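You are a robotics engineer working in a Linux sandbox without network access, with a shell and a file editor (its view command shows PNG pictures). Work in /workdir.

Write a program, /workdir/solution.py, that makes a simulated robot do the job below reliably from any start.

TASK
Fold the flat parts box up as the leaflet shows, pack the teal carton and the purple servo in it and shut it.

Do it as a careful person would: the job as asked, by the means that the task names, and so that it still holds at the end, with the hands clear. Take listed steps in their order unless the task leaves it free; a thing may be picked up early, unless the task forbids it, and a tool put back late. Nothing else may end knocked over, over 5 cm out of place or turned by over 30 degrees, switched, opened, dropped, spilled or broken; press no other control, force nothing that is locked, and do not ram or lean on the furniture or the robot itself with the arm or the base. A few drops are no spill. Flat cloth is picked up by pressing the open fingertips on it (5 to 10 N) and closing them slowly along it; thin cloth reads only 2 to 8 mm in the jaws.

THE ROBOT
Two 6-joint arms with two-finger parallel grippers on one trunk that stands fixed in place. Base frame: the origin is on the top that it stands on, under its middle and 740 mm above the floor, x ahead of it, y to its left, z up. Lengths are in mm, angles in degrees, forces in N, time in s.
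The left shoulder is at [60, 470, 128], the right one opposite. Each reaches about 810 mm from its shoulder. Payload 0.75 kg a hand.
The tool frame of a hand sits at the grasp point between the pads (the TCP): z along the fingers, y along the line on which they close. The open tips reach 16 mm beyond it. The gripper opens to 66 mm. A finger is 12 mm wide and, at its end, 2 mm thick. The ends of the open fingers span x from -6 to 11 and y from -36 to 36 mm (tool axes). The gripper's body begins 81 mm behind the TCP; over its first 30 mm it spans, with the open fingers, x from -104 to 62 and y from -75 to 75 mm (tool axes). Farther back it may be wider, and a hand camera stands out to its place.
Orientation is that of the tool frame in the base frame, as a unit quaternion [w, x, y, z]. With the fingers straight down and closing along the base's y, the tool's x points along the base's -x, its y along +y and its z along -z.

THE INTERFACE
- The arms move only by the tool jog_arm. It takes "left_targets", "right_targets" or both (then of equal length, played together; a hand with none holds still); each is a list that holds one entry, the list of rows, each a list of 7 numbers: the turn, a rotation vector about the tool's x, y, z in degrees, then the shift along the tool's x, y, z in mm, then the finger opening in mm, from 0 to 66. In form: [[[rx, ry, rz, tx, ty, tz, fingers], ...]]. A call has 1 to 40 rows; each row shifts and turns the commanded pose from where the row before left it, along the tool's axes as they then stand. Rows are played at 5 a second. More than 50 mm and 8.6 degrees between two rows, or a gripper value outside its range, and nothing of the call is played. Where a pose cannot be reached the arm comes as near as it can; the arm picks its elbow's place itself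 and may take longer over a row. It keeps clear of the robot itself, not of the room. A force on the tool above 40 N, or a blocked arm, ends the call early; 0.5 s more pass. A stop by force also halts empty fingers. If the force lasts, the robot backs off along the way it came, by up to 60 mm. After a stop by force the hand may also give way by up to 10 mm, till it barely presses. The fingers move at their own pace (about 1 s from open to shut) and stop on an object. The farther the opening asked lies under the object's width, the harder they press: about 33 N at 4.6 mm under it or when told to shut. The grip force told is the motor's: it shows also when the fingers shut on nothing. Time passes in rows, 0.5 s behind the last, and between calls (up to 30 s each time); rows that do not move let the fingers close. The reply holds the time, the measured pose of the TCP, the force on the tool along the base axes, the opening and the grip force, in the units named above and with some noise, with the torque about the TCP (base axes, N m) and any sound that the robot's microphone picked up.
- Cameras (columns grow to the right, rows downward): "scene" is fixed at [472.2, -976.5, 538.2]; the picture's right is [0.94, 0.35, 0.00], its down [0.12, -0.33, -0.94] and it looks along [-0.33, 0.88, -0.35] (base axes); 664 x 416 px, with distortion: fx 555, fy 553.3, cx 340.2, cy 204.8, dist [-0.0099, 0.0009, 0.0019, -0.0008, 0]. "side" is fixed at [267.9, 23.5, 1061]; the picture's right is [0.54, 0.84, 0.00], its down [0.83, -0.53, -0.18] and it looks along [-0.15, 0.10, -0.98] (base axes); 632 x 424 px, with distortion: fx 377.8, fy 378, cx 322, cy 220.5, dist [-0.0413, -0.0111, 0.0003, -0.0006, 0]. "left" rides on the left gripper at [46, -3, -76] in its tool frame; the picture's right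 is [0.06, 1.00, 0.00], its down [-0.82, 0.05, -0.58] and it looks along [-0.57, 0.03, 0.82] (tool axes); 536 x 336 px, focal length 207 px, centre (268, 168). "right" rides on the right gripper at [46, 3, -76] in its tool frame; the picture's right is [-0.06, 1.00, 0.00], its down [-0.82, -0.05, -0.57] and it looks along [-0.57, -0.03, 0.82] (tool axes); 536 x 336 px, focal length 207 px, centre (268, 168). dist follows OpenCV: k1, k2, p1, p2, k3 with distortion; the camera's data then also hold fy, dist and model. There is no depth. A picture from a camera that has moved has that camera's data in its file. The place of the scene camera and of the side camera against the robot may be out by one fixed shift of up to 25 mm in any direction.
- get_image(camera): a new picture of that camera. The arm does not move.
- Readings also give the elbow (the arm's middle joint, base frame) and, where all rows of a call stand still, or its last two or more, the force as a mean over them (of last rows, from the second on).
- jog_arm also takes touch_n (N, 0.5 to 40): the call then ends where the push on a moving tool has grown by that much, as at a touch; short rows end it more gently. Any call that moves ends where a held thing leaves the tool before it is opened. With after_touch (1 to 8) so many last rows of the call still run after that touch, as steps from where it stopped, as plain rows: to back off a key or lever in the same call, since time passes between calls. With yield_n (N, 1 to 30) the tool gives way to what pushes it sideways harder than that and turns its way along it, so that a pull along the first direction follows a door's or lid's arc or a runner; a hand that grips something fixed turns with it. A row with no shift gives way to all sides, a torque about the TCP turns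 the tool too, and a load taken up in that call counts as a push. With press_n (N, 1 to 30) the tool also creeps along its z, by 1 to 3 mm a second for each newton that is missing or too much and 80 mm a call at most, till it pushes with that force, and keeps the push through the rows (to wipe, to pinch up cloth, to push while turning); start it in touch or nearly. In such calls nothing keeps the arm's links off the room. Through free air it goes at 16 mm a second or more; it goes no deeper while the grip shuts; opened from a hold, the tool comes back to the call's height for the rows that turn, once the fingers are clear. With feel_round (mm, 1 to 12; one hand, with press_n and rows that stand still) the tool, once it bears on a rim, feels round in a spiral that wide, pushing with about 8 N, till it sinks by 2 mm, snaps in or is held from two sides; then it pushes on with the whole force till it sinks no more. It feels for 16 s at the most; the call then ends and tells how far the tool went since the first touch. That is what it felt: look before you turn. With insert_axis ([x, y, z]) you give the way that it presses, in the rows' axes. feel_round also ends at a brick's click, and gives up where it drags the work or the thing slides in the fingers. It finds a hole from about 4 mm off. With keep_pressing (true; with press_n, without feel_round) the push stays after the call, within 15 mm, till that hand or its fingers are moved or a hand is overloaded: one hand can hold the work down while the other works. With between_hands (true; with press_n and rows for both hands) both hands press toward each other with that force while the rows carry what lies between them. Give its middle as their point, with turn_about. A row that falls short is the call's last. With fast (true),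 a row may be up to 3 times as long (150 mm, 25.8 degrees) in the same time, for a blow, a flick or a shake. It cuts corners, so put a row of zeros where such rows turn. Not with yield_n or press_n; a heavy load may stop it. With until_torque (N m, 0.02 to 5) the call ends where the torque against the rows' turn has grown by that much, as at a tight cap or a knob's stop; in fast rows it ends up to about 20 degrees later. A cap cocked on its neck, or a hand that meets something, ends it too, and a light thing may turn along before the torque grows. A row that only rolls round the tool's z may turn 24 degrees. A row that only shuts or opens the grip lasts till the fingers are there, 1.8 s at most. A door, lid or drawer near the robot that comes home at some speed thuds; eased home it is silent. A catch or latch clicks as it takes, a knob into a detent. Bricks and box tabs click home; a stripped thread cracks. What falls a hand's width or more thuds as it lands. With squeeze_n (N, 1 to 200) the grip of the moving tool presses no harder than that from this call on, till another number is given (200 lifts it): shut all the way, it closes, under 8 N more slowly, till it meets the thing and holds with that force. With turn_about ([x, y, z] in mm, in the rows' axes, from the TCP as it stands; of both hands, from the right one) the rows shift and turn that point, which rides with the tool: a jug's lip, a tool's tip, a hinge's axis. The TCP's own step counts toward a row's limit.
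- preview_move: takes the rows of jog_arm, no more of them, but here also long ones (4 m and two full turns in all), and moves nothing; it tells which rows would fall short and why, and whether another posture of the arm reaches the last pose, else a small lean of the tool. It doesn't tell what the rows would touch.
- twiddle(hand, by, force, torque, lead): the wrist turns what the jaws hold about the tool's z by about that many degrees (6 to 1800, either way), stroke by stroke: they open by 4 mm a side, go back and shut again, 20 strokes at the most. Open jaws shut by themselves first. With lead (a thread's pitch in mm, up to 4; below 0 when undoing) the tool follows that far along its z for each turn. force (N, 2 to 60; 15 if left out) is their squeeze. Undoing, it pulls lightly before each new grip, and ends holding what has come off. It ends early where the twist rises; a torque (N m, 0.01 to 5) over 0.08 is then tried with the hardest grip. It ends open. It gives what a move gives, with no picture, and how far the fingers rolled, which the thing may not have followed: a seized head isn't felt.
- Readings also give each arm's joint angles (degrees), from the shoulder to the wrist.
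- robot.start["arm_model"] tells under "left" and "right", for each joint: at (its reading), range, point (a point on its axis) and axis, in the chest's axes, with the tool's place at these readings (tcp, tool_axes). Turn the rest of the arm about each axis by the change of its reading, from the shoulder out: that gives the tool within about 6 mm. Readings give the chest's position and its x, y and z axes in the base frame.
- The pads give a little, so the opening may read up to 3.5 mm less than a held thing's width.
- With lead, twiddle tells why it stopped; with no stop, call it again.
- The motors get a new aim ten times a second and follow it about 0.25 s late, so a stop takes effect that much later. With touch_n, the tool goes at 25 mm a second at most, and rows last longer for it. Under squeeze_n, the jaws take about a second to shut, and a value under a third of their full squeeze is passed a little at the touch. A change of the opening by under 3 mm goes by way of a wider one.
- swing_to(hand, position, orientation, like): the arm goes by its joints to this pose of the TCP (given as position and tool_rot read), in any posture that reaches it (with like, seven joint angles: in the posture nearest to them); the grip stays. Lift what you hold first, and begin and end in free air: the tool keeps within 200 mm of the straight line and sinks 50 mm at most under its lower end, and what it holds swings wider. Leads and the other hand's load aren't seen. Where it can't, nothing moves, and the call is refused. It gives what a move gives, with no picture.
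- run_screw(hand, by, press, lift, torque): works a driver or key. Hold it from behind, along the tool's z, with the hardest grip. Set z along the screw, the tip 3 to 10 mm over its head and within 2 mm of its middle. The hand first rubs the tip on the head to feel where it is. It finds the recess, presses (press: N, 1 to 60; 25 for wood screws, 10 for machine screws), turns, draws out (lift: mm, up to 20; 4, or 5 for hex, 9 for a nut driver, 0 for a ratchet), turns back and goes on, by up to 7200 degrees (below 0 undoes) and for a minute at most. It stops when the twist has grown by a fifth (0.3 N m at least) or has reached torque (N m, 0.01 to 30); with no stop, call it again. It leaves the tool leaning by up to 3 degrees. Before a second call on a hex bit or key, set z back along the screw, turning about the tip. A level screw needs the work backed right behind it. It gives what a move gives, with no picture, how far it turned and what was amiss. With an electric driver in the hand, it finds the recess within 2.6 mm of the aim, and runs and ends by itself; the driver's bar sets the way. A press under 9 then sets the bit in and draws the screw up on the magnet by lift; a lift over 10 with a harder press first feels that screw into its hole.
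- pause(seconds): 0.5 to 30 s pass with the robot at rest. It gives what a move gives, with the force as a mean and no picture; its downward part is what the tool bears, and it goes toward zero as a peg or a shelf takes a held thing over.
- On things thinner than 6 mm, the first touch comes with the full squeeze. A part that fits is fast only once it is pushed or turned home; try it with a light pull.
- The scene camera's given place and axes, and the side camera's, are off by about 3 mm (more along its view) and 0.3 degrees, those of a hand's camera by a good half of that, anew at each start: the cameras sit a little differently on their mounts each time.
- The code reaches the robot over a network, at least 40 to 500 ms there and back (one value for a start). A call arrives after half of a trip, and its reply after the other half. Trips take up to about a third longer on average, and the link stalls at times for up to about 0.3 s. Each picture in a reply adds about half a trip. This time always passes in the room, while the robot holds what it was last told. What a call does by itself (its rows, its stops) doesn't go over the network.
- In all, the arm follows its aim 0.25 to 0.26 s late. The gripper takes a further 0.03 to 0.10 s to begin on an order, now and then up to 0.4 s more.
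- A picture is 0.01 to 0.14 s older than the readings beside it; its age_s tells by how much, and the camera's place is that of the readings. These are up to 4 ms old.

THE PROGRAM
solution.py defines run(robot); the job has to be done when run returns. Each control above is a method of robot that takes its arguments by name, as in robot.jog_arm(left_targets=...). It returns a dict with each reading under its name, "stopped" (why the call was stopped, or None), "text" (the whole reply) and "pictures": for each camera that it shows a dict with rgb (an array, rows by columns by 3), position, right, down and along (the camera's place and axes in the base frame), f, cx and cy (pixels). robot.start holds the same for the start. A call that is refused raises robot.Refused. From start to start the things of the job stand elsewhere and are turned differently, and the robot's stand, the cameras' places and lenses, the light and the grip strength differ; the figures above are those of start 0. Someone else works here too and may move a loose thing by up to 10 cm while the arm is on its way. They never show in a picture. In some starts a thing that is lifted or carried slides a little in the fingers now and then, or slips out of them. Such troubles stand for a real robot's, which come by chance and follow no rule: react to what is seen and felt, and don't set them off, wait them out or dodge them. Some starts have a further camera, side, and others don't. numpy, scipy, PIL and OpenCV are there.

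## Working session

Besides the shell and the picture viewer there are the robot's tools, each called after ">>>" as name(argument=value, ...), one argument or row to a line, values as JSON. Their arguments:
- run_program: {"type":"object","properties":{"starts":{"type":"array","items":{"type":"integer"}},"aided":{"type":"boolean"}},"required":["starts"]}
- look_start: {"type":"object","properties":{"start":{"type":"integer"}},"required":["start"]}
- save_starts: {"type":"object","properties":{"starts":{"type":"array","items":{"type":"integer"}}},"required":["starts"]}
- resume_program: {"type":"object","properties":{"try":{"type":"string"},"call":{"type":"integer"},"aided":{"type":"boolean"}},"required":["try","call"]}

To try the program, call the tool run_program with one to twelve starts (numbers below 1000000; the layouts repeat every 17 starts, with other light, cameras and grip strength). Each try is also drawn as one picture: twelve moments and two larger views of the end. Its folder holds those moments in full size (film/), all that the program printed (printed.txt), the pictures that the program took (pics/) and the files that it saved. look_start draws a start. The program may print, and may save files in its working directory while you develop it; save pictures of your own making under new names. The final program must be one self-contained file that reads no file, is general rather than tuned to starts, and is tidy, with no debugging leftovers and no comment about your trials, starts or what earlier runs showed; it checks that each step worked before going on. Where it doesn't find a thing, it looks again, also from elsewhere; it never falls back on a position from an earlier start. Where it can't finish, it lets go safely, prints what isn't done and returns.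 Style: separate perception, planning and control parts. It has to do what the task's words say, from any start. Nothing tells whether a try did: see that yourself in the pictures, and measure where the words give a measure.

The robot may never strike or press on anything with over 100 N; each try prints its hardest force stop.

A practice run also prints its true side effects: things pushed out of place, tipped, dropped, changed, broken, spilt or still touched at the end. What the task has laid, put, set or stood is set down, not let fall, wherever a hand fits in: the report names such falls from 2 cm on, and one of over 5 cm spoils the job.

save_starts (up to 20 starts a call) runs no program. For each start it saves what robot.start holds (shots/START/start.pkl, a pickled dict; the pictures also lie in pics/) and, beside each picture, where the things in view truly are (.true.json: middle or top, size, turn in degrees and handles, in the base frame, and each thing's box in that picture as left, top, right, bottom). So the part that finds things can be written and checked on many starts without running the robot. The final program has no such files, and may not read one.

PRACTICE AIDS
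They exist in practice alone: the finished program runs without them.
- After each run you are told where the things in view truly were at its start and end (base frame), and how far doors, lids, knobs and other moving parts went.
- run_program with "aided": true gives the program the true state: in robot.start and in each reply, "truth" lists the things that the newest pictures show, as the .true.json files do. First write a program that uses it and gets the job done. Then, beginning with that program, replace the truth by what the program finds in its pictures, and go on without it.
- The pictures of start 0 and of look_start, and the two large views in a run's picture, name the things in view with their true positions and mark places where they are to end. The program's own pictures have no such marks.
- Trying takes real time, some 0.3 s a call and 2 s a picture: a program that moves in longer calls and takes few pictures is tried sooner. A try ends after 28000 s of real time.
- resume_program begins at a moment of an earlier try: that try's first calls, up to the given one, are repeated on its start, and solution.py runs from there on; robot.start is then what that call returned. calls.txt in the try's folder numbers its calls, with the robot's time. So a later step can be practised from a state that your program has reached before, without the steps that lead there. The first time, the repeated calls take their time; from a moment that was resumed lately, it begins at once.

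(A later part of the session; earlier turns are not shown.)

```bash
cd /workdir; ls; wc -l src/*.py dev/*; cat src/p_plan.py
```

```text
dev
pics
runs
shots
solution.py
src
start0
tmp
     80 src/a_geometry.py
    107 src/b_model.py
    356 src/c_tracker.py
    120 src/m_control.py
    391 src/p_plan.py
      3 dev/L
      0 dev/__pycache__
     11 dev/cam.py
    111 dev/dl.py
     79 dev/fit0.py
    118 dev/hook.py
     17 dev/kin.py
     29 dev/lib.py
     14 dev/mont.py
     39 dev/ops.py
      8 dev/ov.py
     43 dev/reg0.py
     12 dev/reg1.py
     10 dev/scan.py
     12 dev/t1.py
   1560 total
# ======================================================================================
# Planning
# ======================================================================================


class Job:
    """The steps of the job. The near hand is on the lid's side of the box, the far hand
    on the side of the front wall."""

    def __init__(self, robot, reading):
        self.tracker = Tracker()
        self.arms = Arms(robot, self.tracker, reading)
        self.near, self.far = HANDS
        self.lane = 1.0  # the sign of y on the near hand's half of the table

    # ---- poses in the box frame

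    def axes(self, hand, lean_x=0.0, lean_y=0.0, roll=0.0):
        """Tool axes whose body leans towards +X and +Y; unrolled, it closes along X."""
        home = 1 if hand == self.near else -1
        upright = np.column_stack([home * Y, home * X, -Z])
        return turn([-lean_y, lean_x, 0]) @ turn(roll * Z) @ upright

    def at(self, tip, axes, opening, towards=None, frame=None):
        """The pose that has the fingertips at a point of the box frame: their middle, or
        the one finger that lies in the direction `towards`."""
        finger = 0 if towards is None else np.sign(axes[:, 1] @ towards)
        tool = Frame(axes, np.asarray(tip, float) - axes @ vec(0, finger * opening / 2, TIP))
        return Pose((frame or self.tracker.box()).carry(tool), opening)

    def tip(self, hand, towards=None):
        tool = self.tracker.box().relative(self.arms.tool(hand))
        finger = 0 if towards is None else np.sign(tool.axes[:, 1] @ towards)
        return tool(vec(0, finger * self.arms.opening(hand) / 2, TIP))

    # ---- common moves

    def look(self, hand):
        shot = self.arms.shot(hand)
        return self.tracker.correct(shot)

    def travel(self, hand, pose, height=130.0):
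        """Up, across and down to a pose."""
        here, there = self.arms.goal(hand), pose.frame
        height = max(height, there.origin[2])
        path = []
        if here.origin[2] < height - 5:
            path.append(Pose(Frame(here.axes, vec(*here.origin[:2], height))))
        path.append(Pose(Frame(there.axes, vec(*there.origin[:2], height)), pose.opening))
        return self.arms.move(hand, path + [pose, STILL], step=48, free=True)

    def lift(self, hand, height=130.0, opening=None):
        rise = max(0.0, height - self.arms.goal(hand).origin[2])
        self.arms.move(hand, [self.arms.shifted(hand, Z * min(rise, 20)),
                              self.arms.shifted(hand, Z * rise, opening)], step=25, free=True)

    def park(self, hand):
        """Back to the hand's own end of the box, out of the other's way."""
        home = 1 if hand == self.near else -1
        self.travel(hand, self.at((0, 150 if home > 0 else -230, 150), self.axes(hand, 0, home * 10), OPEN))

    def across(self, hand, lean_y=0.0):
        """Tool axes that close along Y, with the gripper's bracket away from the mast."""
        home = 1 if hand == self.near else -1
        return self.axes(hand, 0, lean_y, 90 * home * self.lane)

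    def hold(self, hand, x, y, axes, opening=0.0, newtons=14):
        """Press the blank to the table and keep it so."""
        self.travel(hand, self.at((x, y, 85), axes, OPEN))
        self.look(hand)
        self.arms.move(hand, [self.at((x, y, 80), axes, opening), STILL, STILL,
                              self.at((x, y, 16), axes, opening)], step=20)
        self.arms.keep_pressing(hand, newtons, 7)
        self.tracker.loosen_box(6, 1.5)

    def let_go(self, hand):
        self.arms.pressing.pop(hand, None)
        self.lift(hand)
        self.tracker.loosen_box(10, 2)

    def drag(self, hand, goal):
        """Pull the box along under the fingertips that hold it down."""
        shift = vec(*goal, 0) - self.tracker.box().origin * [1, 1, 0]
        before = self.arms.tool(hand).origin
        self.arms.press(hand, 10, [STILL, self.arms.shifted(hand, shift + 8 * unit(shift)),
                                   self.arms.shifted(hand, shift)], step=8)
        self.tracker.state[:2] += (self.arms.tool(hand).origin - before)[:2]
        self.arms.keep_pressing(hand, self.arms.pressing[hand], 0)
        self.tracker.loosen_box(6, 3)

    def slide_box(self, hand, goal, yaw, spot, lean_y=0.0):
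        """Drag the box over the table under two open fingertips."""
        axes = self.axes(hand, 0, lean_y)
        for attempt in range(4):
            self.travel(hand, self.at((*spot, 100), axes, OPEN), height=100)
            self.look(hand)
            box = self.tracker.box()
            swing = wrap(yaw - self.tracker.state[5])
            if norm(box.origin[:2] - goal) < 8 and abs(swing) < 3:
                return
            self.arms.settle(hand, self.at((*spot, 12), axes, OPEN), tolerance=4)
            start = self.arms.goal(hand)
            target = Frame(turn((yaw + np.clip(2 * swing, -6, 6)) * Z), vec(*goal, 0)).carry(box.relative(start))
            shift = target.origin - start.origin
            target = Frame(target.axes, target.origin + shift * min(1.0, 9 / max(norm(shift), 1)))
            self.arms.press(hand, 8, [STILL] * 5 + [Pose(target)], step=8, turn_step=2)
            self.arms.aim[hand] = Frame(self.arms.aim[hand].axes, tool_frame(self.arms.reading, hand).origin)
            self.tracker.place_box(*goal, yaw - swing * 0.3, 8, 2 + abs(swing) * 0.3)
            self.lift(hand, 100)

    # ---- folding

    def measure(self, hand, name, views):
        """Look from here, then from other places, until a doubted fold's angle is clear."""
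        self.look(hand)
        for view in views:
            if name not in self.tracker.votes:
                break
            self.travel(hand, view(), height=100)
            self.look(hand)
        self.tracker.expect(name, self.tracker.angle(name), 2)
        return self.tracker.angle(name)

    def view(self, hand, x, y, z=100, lean_x=0.0, lean_y=0.0):
        return lambda: self.at((x, y, z), self.axes(hand, lean_x, lean_y), OPEN)

    def pick_up_edge(self, hand, beside, inward, height, bearing):
        """Give a flat panel a first bend: a fingertip on the table bears against its edge
        and rises slowly, so that the pad takes it along. Tells how high it got."""
        arms, inward = self.arms, self.tracker.box().axes @ inward
        arms.settle(hand, beside)
        arms.press(hand, 4, [STILL] * 8)
        table, away = arms.tool(hand).origin[2], arms.shifted(hand, Z * 30 - inward * 2)
        if hand == self.near:
            arms.move(hand, [arms.shifted(hand, Z * 2), arms.shifted(hand, inward * (bearing + 14) + Z * 2), STILL], step=4)
        else:
            arms.press(hand, 2, [arms.shifted(hand, inward * (bearing + 12)), STILL], step=4)
        reached, lag = 0.0, bearing
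        for _ in range(24):
            push = np.clip(0.7 + 0.4 * (bearing - lag), 0.7, 2.5)
            arms.move(hand, [arms.shifted(hand, inward * push + Z * 3)], step=2)
            lag = (arms.goal(hand).origin - arms.tool(hand).origin) @ inward
            if lag < bearing / 4:
                break
            reached = arms.tool(hand).origin[2] - table
            if reached > height:
                arms.wait(1)
                break
        arms.move(hand, [away, STILL], step=15, free=True)
        self.tracker.loosen_box(7, 2)
        return reached

    def fold_side(self, s):
        hand, name, y = self.near, ("side", s), -35

        def finger(x, z, lean=7, opening=OPEN):
            return self.at((s * x, y, z), self.axes(hand, s * lean), opening, s * X)

        def on_side(angle, lean, opening):
            return finger(SIDE_X + 44 * cos(angle) + 1.5 * sin(angle), 1.5 + 44 * sin(angle), lean, opening)

        waiting, newtons = self.view(hand, s * 110, 50), 11
        for _ in range(4):
            self.travel(hand, waiting(), height=100)
            self.travel(hand, finger(SIDE_EDGE + 6, 30), height=100)
            self.look(hand)
            for _ in range(5):
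                if self.tracker.angle(name) >= 6.5:
                    break
                reached = self.pick_up_edge(hand, finger(SIDE_EDGE + 6, 7), -s * X, 27, 18)
                self.tracker.expect(name, max(0.0, 0.9 * reached - 15), 1.5)
                self.look(hand)
            self.arms.move(hand, [finger(SIDE_EDGE + 6, 1), finger(137, 3, 12), finger(130, 16, 16),
                                  finger(120, 28, 20), finger(109, 37, 20)], step=4, turn_step=2)
            self.tracker.loosen_box(4, 1)
            self.tracker.doubt(name, -2, 100, 70)
            self.look(hand)
            if self.tracker.angle(name) < 20:
                self.lift(hand, 100)
                self.tracker.expect(name, self.tracker.angle(name), 2)
                continue
            self.arms.move(hand, [on_side(90, 20, 48), on_side(105, 25, 34), on_side(120, 25, 22),
                                  on_side(132, 22, 14), on_side(142, 20, 12)], step=8)
            flatten = self.tracker.box().axes @ vec(-s * sin(145), 0, cos(145))
            self.arms.press(hand, newtons, [STILL] * 12, direction=flatten)
            self.dev(hand)
            self.arms.wait(14)
            self.dev(hand)
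            self.arms.move(hand, [on_side(135, 20, 12), on_side(110, 22, 16), on_side(85, 20, 20),
                                  finger(101, 75, 15, 20), finger(104, 100, 10), STILL], step=15)
            self.tracker.loosen_box(3, 1)
            self.tracker.doubt(name, -2, 110, 90)
            for t in (-1, 1):
                self.tracker.expect(("ear", s, t), -25, 10)
            angle = self.measure(hand, name, [self.view(hand, s * 130, 50), self.view(hand, s * 20, 50)])
            self.travel(hand, waiting(), height=100)
            if angle > 85.5:
                return
            newtons += 4
        raise Unfinished("a side could not be folded up")

    def fold_ear(self, s, t, wanted, peak):
        """One fingertip swings the ear round. It works low, so that the side stays up."""
        hand, name = self.near if t > 0 else self.far, ("ear", s, t)

        def finger(angle, z=None, radius=46):
            gap = 1.5 + 6 * abs(sin(angle)) + 4 * max(0, -cos(angle))
            x = 96 - radius * sin(angle) + gap * cos(angle)
            y = EAR_Y + radius * cos(angle) + gap * sin(angle)
            z = z or np.interp(angle, (-20, 0, 30, 60, 90, 120, 150), (16, 18, 22, 25, 25, 22, 18))
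            lean_x = np.interp(angle, (0, 45, 90, 150), (12, 10, 0, -8))
            lean_y = np.interp(angle, (0, 40, 90, 130), (-4, 5, 5, 0)) if t > 0 else -22
            roll = s * t * np.interp(angle, (60, 120), (0, 25))
            return self.at((s * x, t * y, z), self.axes(hand, s * lean_x, lean_y, roll),
                           np.interp(angle, (10, 50), (OPEN, 36)), s * X)

        for attempt in range(3):
            start = self.tracker.angle(name) - 20
            self.travel(hand, Pose(finger(start, 85).frame, OPEN), height=90)
            self.look(hand)
            self.arms.move(hand, [finger(start, 80), finger(start, None if t > 0 else 24), STILL], step=20)
            if t < 0:
                self.arms.settle(hand, finger(start), tolerance=4)
            self.arms.move(hand, [finger(a) for a in np.arange(start, peak, 10)] + [finger(peak)]
                           + [STILL] * 10, step=10)
            self.dev(hand)
            self.arms.move(hand, [finger(a) for a in (130, 110, 90, 70)]
                           + [finger(70, 70), Pose(finger(70, 100).frame, OPEN), STILL], step=20)
            self.tracker.loosen_box(3, 1)
            self.tracker.expect(("side", s), self.tracker.angle(("side", s)) - 2, 4)
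            self.tracker.doubt(name, -2, 120, 80)
            angle = self.measure(hand, name, [self.view(hand, s * 40, t * 98, lean_y=min(0, 22 * t)),
                                              self.view(hand, s * 90, t * 60, lean_y=min(0, 22 * t))])
            if angle > wanted:
                return
            peak += min(8, wanted + 8 - angle)
        raise Unfinished("an ear could not be turned in")

    def set_side(self, s):
        """Creases stick: a side that was pushed out stays up again once it is pushed back."""
        hand, name = self.far, ("side", s)

        def finger(x, z, opening=50):
            return self.at((s * x, -35, z), self.axes(hand, s * 8, -20), opening, s * X)

        self.travel(hand, finger(120, 95, OPEN), height=95)
        self.look(hand)
        self.arms.move(hand, [finger(120, 80), finger(120, 44)], step=20)
        self.arms.settle(hand, finger(118, 42), tolerance=4)
        self.arms.move(hand, [finger(81, 46), STILL, STILL, finger(116, 42), finger(120, 95, OPEN)], step=8)
        self.tracker.expect(name, 89, 3)

    def on_panel(self, name, point, **folds):
        """Where a point of the flat blank lies in the box frame with these folds changed."""
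        angles = [folds.get(each, self.tracker.angle(each)) for each in NAMES]
        return panel_frames(angles)[name](point)

    def raise_front_wall(self):
        """Curl the inner wall's edge up by friction, get a fingertip under it and push."""
        hand, arms = self.far, self.arms

        def finger(y, z, lean=7):
            return self.at((0, y, z), self.across(hand, -lean), OPEN, -Y)

        def under_wall(front, curl):
            _, y, z = self.on_panel("inner", (0, 19 - INNER_EDGE, 0), front=front, top=curl / 2, inner=curl / 2)
            return finger(y, z, 24)

        self.travel(hand, finger(-170, 90), height=100)
        self.look(hand)
        for _ in range(4):
            self.travel(hand, finger(-INNER_EDGE - 7, 40), height=60)
            self.look(hand)
            inward = self.tracker.box().axes @ Y
            arms.settle(hand, finger(-INNER_EDGE - 7, 7))
            arms.press(hand, 4, [STILL] * 7)
            arms.press(hand, 2, [arms.shifted(hand, inward * 14), STILL], step=4)
            start = arms.tool(hand).origin
            arms.press(hand, 3, [arms.shifted(hand, Z * 52), STILL], direction=inward, step=2)
            self.dev(hand)
            followed = (arms.tool(hand).origin - start) @ inward
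            arms.move(hand, [finger(-INNER_EDGE - 12, 30), STILL], step=15, free=True)
            self.tracker.doubt("top", 0, 40, 10)
            self.look(hand)
            if followed < 36:
                break
        arms.settle(hand, finger(-INNER_EDGE - 8, 7, 20), tolerance=4)
        arms.move(hand, [finger(8 - INNER_EDGE, 6, 24), under_wall(0, 35), under_wall(3, 52), under_wall(10, 64)], step=4, turn_step=2)
        self.dev(hand)
        arms.move(hand, [under_wall(a, 66) for a in range(20, 61, 10)], step=6)
        self.dev(hand)
        arms.move(hand, [under_wall(a, 66) for a in (70, 79)] + [STILL] * 8, step=6)
        self.dev(hand)
        arms.move(hand, [under_wall(70, 50), finger(-150, 100, 20), finger(-160, 130, 20), STILL], step=20)
        self.tracker.loosen_box(4, 1)
        self.tracker.expect("top", 8, 5)
        self.tracker.doubt("front", -2, 95, 45)
        self.measure(hand, "front", [self.view(hand, 0, -150, 140, lean_y=-10)])

    def tuck_inner_wall(self):
        """The inner finger rolls the wall over close to its top; the outer one comes down
        behind the front wall, and the two pinch the tabs home."""
        hand, arms = self.far, self.arms

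        def finger(y, z, lean, opening=56):
            return self.at((0, y, z), self.across(hand, -lean), opening, Y)

        def behind_wall(angle, opening):
            return finger(-WALL_Y - 92 * cos(angle), 92 * sin(angle), 30, opening)

        _, y, z = self.on_panel("inner", (0, -INNER_EDGE - 4, 0))
        self.travel(hand, finger(y - 10, z + 30, 30, OPEN), height=135)
        self.look(hand)
        _, y, z = self.on_panel("inner", (0, -INNER_EDGE - 4, 0))
        arms.settle(hand, finger(y - 18, z + 10, 30, 16), tolerance=4)
        rest = self.tracker.angle("front")
        arms.follow(hand, [finger(y - 16, z - 12, 30, 16), finger(y - 8, z - 26, 30, 16)]
                    + [behind_wall(a, 16 if a < 65 else 50) for a in np.linspace(rest + 8, 75, 3)]
                    + [finger(-85, 88, 25), finger(-76, 84, 23), finger(-68, 78, 22)])
        self.dev(hand)
        arms.follow(hand, [finger(-61, 70, 20), finger(-57, 62, 18)])
        self.dev(hand)
        for y in (-54, -49, -45):
            for _ in range(3):
                if self.tip(hand, Y)[2] > 48:
                    arms.follow(hand, [finger(y, self.tip(hand, Y)[2] - 14, 14, 58)], most=(8, 8, 32))
                    self.dev(hand)
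            if self.tip(hand, Y)[2] < 54:
                break
            arms.relax(hand)
            arms.follow(hand, [finger(y, 76, 14, 58), finger(y + 5, 74, 14, 58)])
        else:
            raise Unfinished("the inner wall would not go down")
        arms.follow(hand, [finger(-53, 38, 10, 48)])
        arms.follow(hand, [finger(-54, 28, 6, 36), finger(-60, 22, 3, 26)], most=(12, 12, 15))
        self.dev(hand)
        arms.relax(hand)
        arms.follow(hand, [finger(-68, 22, 2, 16), finger(-75, 22, 2, 9)._replace(opening=0)], most=(6, 6, 4))
        self.dev(hand)
        for _ in range(4):
            if arms.opening(hand) < 11:
                break
            arms.move(hand, [arms.shifted(hand, Z * 7), STILL, STILL], step=3)
            self.dev(hand)
        arms.move(hand, [arms.shifted(hand, -Z * 22), STILL, STILL], step=4)
        self.dev(hand)
        arms.relax(hand)
        arms.move(hand, [Pose(None, 40), STILL, STILL], step=3)
        self.dev(hand)
        self.lift(hand, 120, OPEN)
        self.tracker.expect("front", 90, 1)
        self.tracker.expect("top", 90, 1)
        self.look(hand)

    def prepare(self):
        self.slide_box(self.near, vec(145, self.lane * 195), 90 - self.lane * 90, (0, 40))

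    def fold_sides(self):
        self.park(self.near)
        self.hold(self.far, 4, -68, self.axes(self.far, 0, -28), opening=46, newtons=25)
        for s in (-1, 1):
            self.fold_side(s)

    def fold_back_ears(self):
        self.drag(self.far, vec(160, self.lane * 185))
        for s in (-1, 1):
            self.fold_ear(s, 1, 76, 152)

    def fold_front_ears(self):
        self.park(self.near)
        self.let_go(self.far)
        self.travel(self.far, self.view(self.far, 0, -150, 110, lean_y=-14)())
        self.hold(self.near, 0, 55, self.across(self.near, 8))
        self.drag(self.near, vec(152, self.lane * 188))
        outer = int(self.lane)
        self.fold_ear(outer, -1, 76, 158)
        ear = self.tracker.box().axes @ vec(-outer * 116, -120, 0)
        self.drag(self.near, vec(88 - ear[0], self.lane * 185))
        self.fold_ear(-outer, -1, 76, 158)
        self.drag(self.near, vec(165, self.lane * 185))

    def fold_front(self):
        self.raise_front_wall()
        for s in (-1, 1):
            self.set_side(s)
            self.dev(self.far)

    def advance(self):
        self.travel(self.far, self.at((0, -215, 130), self.across(self.far, -20), OPEN))
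        self.drag(self.near, vec(160, self.lane * 125))
        self.look(self.far)wc: dev/__pycache__: Is a directory
```

```bash
cd /workdir; cat src/a_geometry.py src/b_model.py src/m_control.py
```

```text
"""Fold the flat parts box, pack the teal carton and the purple servo, and shut the lid.

Parts: geometry, box model, perception, control, planning.
Lengths are in mm, angles in degrees, forces in N.
"""
from collections import namedtuple

import cv2
import numpy as np
from scipy.ndimage import gaussian_filter1d, minimum_filter1d
from scipy.spatial.transform import Rotation

# ======================================================================================
# Geometry
# ======================================================================================

X, Y, Z = np.eye(3)
HANDS = ("left", "right")
TIP = 15.5  # from the TCP to the fingertips
OPEN = 66.0


class Unfinished(Exception):
    """A step of the job cannot be done."""


def vec(*values):
    return np.array(values, float)


def norm(v):
    return float(np.linalg.norm(v))


def unit(v):
    return np.asarray(v, float) / np.linalg.norm(v)


def sin(degrees):
    return np.sin(np.radians(degrees))


def cos(degrees):
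    return np.cos(np.radians(degrees))


def wrap(degrees, period=360.0):
    return (degrees + period / 2) % period - period / 2


def turn(rotation_vector):
    """The rotation matrix of a rotation vector in degrees."""
    return cv2.Rodrigues(np.radians(np.asarray(rotation_vector, float)))[0]


def rotation_vector(matrix):
    return Rotation.from_matrix(matrix).as_rotvec(degrees=True)


class Frame(namedtuple("Frame", "axes origin")):
    """A rigid placement; calling it maps points from inside it to outside."""

    def __call__(self, points):
        return np.asarray(points, float) @ self.axes.T + self.origin

    def inside(self, points):
        return (np.asarray(points, float) - self.origin) @ self.axes

    def carry(self, inner):
        return Frame(self.axes @ inner.axes, self(inner.origin))

    def relative(self, outer):
        return Frame(self.axes.T @ outer.axes, self.inside(outer.origin))


def tool_frame(reading, hand):
    w, x, y, z = reading[hand + "_tool_rot"]
    return Frame(Rotation.from_quat([x, y, z, w]).as_matrix(), vec(*reading[hand + "_position"]))


# ======================================================================================
# Box model
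#
# Box frame: origin on the table under the middle of the floor, X to the right side,
# Y towards the lid, Z up. Outlines are those of the flat blank.
# ======================================================================================

BOARD = 3.0
SIDE_X, WALL_Y, EAR_Y = 91.5, 81.5, 78.2
WALL = 58.5
SIDE_EDGE, INNER_EDGE = 150.0, 202.0
LID_Y, FLAP_Y, WING_X = 139.5, 292.3, 86.0

# The outline starts and ends on the hinge; `cut` lists which of its edges are free.
Panel = namedtuple("Panel", "parent outward hinge outline cut")


def build_panels():
    def across(parent, sign, near, far, widths, cut):
        a, b = widths
        outline = [(-a, sign * near), (-b, sign * far), (b, sign * far), (a, sign * near)]
        return Panel(parent, sign * Y, near, outline, cut)

    panels = {"floor": across(None, 1, -WALL_Y, WALL_Y, (SIDE_X, SIDE_X), ())}
    for s in (-1, 1):
        side = [(SIDE_X, -EAR_Y), (SIDE_EDGE, -EAR_Y), (SIDE_EDGE, EAR_Y), (SIDE_X, EAR_Y)]
        panels["side", s] = Panel("floor", s * X, SIDE_X, [(s * x, y) for x, y in side], (1,))
        for t in (-1, 1):
            ear = [(93.5, EAR_Y), (93.5, 137), (138, 137), (148.5, 117), (148.5, EAR_Y)]
            outline = [(s * x, t * y) for x, y in ear]
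            panels["ear", s, t] = Panel(("side", s), t * Y, EAR_Y, outline, range(4))
    panels["front"] = across("floor", -1, WALL_Y, 140, (SIDE_X, SIDE_X), (0, 2))
    panels["top"] = across("front", -1, 140, 146.6, (88, 88), ())
    panels["inner"] = across("top", -1, 146.6, INNER_EDGE, (88, 86), range(3))
    panels["back"] = across("floor", 1, WALL_Y, LID_Y, (SIDE_X, SIDE_X), (0, 2))
    panels["lid"] = across("back", 1, LID_Y, FLAP_Y, (WING_X, WING_X), ())
    panels["flap"] = across("lid", 1, FLAP_Y, 341, (82, 71), range(3))
    for s in (-1, 1):
        wing = [(WING_X, 144), (104, 152), (123, 174), (136, 200), (136, 266), (WING_X, 284)]
        panels["wing", s] = Panel("lid", s * X, WING_X, [(s * x, y) for x, y in wing], range(5))
    return panels


PANELS = build_panels()
NAMES = list(PANELS)


def panel_frames(angles):
    """Where each panel lies in the box frame, for a list of fold angles in NAMES order."""
    frames = {}
    for (name, panel), angle in zip(PANELS.items(), angles):
        pivot = panel.outward * panel.hinge + Z * BOARD / 2
        axes = turn(angle * vec(panel.outward[1], -panel.outward[0], 0))
        fold = Frame(axes, pivot - axes @ pivot)
        frames[name] = frames[panel.parent].carry(fold) if panel.parent else fold
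    return frames


def family(name):
    """The indices of a panel and of all that hang on it."""
    members = [NAMES.index(name)]
    for child, panel in PANELS.items():
        if panel.parent == name:
            members += family(child)
    return members


def build_edges(spacing=12.0):
    """Short pieces of all creases and cut edges: middle, span, outward, panel, is-crease."""
    pieces = []
    for index, panel in enumerate(PANELS.values()):
        corners = np.array([(x, y, BOARD / 2) for x, y in panel.outline])
        lines = [(corners[i], corners[i + 1], False) for i in panel.cut]
        if panel.parent:
            lines.append((corners[-1], corners[0], True))
        for a, b, crease in lines:
            count = max(1, round(norm(b - a) / spacing))
            outward = unit(np.cross(b - a, Z))
            outward *= np.sign(outward @ (a - corners.mean(0)))
            for i in range(count):
                pieces.append((a + (b - a) * (i + 0.5) / count, (b - a) / count, outward,
                               index, crease))
    columns = [np.array(column) for column in zip(*pieces)]
    return namedtuple("Edges", "middle span outward panel crease")(*columns)


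EDGES = build_edges()


def hidden_by_panels(points, eye, frames):
    """Which points (box frame) lie behind some panel, seen from the eye."""
    hidden = np.zeros(len(points), bool)
    for name, panel in PANELS.items():
        start, ends = frames[name].inside(eye), frames[name].inside(points)
        height, heights = start[2] - BOARD / 2, ends[:, 2] - BOARD / 2
        behind = heights * np.sign(height) < -BOARD / 2 - 1
        if not behind.any():
            continue
        share = height / (height - heights[behind])
        hits = start[:2] + share[:, None] * (ends[behind, :2] - start[:2])
        corners = np.array(panel.outline)
        sides, offsets = np.roll(corners, -1, 0) - corners, hits[:, None] - corners
        cross = sides[:, 0] * offsets[..., 1] - sides[:, 1] * offsets[..., 0]
        hidden[behind] |= (cross > 0).all(1) | (cross < 0).all(1)
    return hidden


# ======================================================================================
# Control
# ======================================================================================

# A true tool frame in the base frame and a finger opening; None keeps the one before.
Pose = namedtuple("Pose", "frame opening", defaults=(None, None))
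STILL = Pose()


class Arms:
    """Moves the hands to true poses, allowing for the errors that the tracker has seen."""

    def __init__(self, robot, tracker, reading):
        self.robot, self.tracker, self.reading = robot, tracker, reading
        self.aim = {hand: tool_frame(reading, hand) for hand in HANDS}
        self.asked = {hand: OPEN for hand in HANDS}
        self.last_shot = dict(self.aim)
        self.mount_errors = {hand: [] for hand in HANDS}
        self.pressing = {}

    def tool(self, hand):
        return self.tracker.true_tool(hand, tool_frame(self.reading, hand))

    def goal(self, hand):
        return self.tracker.true_tool(hand, self.aim[hand])

    def opening(self, hand):
        return self.reading[hand + "_gripper_width"]

    def force(self, hand):
        return vec(*self.reading[hand + "_ft_force"])

    def rows(self, hand, poses, step, turn_step):
        """Rows that lead through the poses, and the aim and opening at their end."""
        here, opening, rows = self.aim[hand], self.asked[hand], []
        for pose in poses:
            there = here if pose.frame is None else self.tracker.read_tool(hand, pose.frame)
            wanted = opening if pose.opening is None else float(np.clip(pose.opening, 0, OPEN))
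            shift, twist = there.origin - here.origin, rotation_vector(here.axes.T @ there.axes)
            count = int(max(1, np.ceil(norm(shift) / step), np.ceil(norm(twist) / turn_step)))
            for i in range(count):
                axes = here.axes @ turn(twist * i / count)
                rows.append([*map(float, twist / count), *map(float, shift @ axes / count), wanted])
            here, opening = there, wanted
        return rows, here, opening

    def move(self, hand, poses, step=40.0, turn_step=8.0, free=False, **options):
        """Play the poses; tells whether the hand was neither stopped nor held short."""
        rows, aim, self.asked[hand] = self.rows(hand, poses, step, turn_step)
        for first in range(0, len(rows), 40):
            self.reading = self.robot.jog_arm(**{hand + "_targets": [rows[first:first + 40]]},
                                              **options)
            if self.reading["stopped"] or "out of reach" in self.reading["text"]:
                self.aim[hand] = tool_frame(self.reading, hand)
                for other in set(self.pressing) - {hand} if self.reading["stopped"] else ():
                    self.aim[other] = tool_frame(self.reading, other)
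                    self.keep_pressing(other, self.pressing.pop(other), 4)
                return False
        lag = tool_frame(self.reading, hand).origin - aim.origin
        if "press_n" in options:
            axis = aim.axes @ options["insert_axis"]
            aim = Frame(aim.axes, aim.origin + axis * (lag @ axis + 4))
        elif free:
            aim = Frame(aim.axes, aim.origin + 0.4 * lag)
        self.aim[hand] = aim
        return True

    def settle(self, hand, pose, tolerance=2.5):
        """Go to a pose in free air and take out what the soft joints leave of the way."""
        done = self.move(hand, [pose], step=25)
        for _ in range(2):
            lag = self.tool(hand).origin - pose.frame.origin
            if not done or norm(lag) < tolerance:
                break
            self.aim[hand] = Frame(self.aim[hand].axes, self.aim[hand].origin + 0.8 * lag)
            done = self.move(hand, [pose])
        return done

    def follow(self, hand, poses, most=(12, 12, 32), gain=0.7, step=6.0):
        """Go through the poses one by one, leading the soft arm by what it has lagged."""
        lead, most = self.goal(hand).origin - self.tool(hand).origin, vec(*most)
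        for pose in poses:
            led = Frame(pose.frame.axes, pose.frame.origin + lead.clip(-most, most))
            done = self.move(hand, [Pose(led, pose.opening)], step=step, turn_step=4)
            lead = (lead.clip(-most, most) + gain * (pose.frame.origin - self.tool(hand).origin)) * done

    def relax(self, hand):
        """Command the place where the hand is, so that it stops pushing."""
        self.move(hand, [Pose(Frame(self.goal(hand).axes, self.tool(hand).origin))], step=15)

    def press(self, hand, newtons, poses, direction=-Z, **options):
        axis = self.goal(hand).axes.T @ unit(direction)
        return self.move(hand, poses, press_n=newtons, insert_axis=list(map(float, axis)), **options)

    def keep_pressing(self, hand, newtons, rows):
        """Press down and stay so; the push is renewed when the other hand's stop ends it."""
        self.pressing.pop(hand, None)
        if rows:
            self.press(hand, 7, [STILL] * rows)
        if not self.press(hand, newtons, [STILL] * 4, keep_pressing=True):
            newtons *= 0.6
            self.press(hand, newtons, [STILL] * 6, keep_pressing=True)
        self.pressing[hand] = newtons

    def shifted(self, hand, shift, opening=None):
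        goal = self.goal(hand)
        return Pose(Frame(goal.axes, goal.origin + shift), opening)

    def wait(self, seconds):
        self.reading = self.robot.pause(seconds=seconds)

    def shot(self, hand):
        now, before = tool_frame(self.reading, hand), self.last_shot[hand]
        self.tracker.loosen_hand(hand, norm(now.origin - before.origin),
                                 norm(rotation_vector(now.axes.T @ before.axes)))
        self.last_shot[hand] = now
        picture = self.robot.get_image(camera=hand)["pictures"][hand]
        return Shot(hand, picture, self.reading, self.mount_errors[hand])
```

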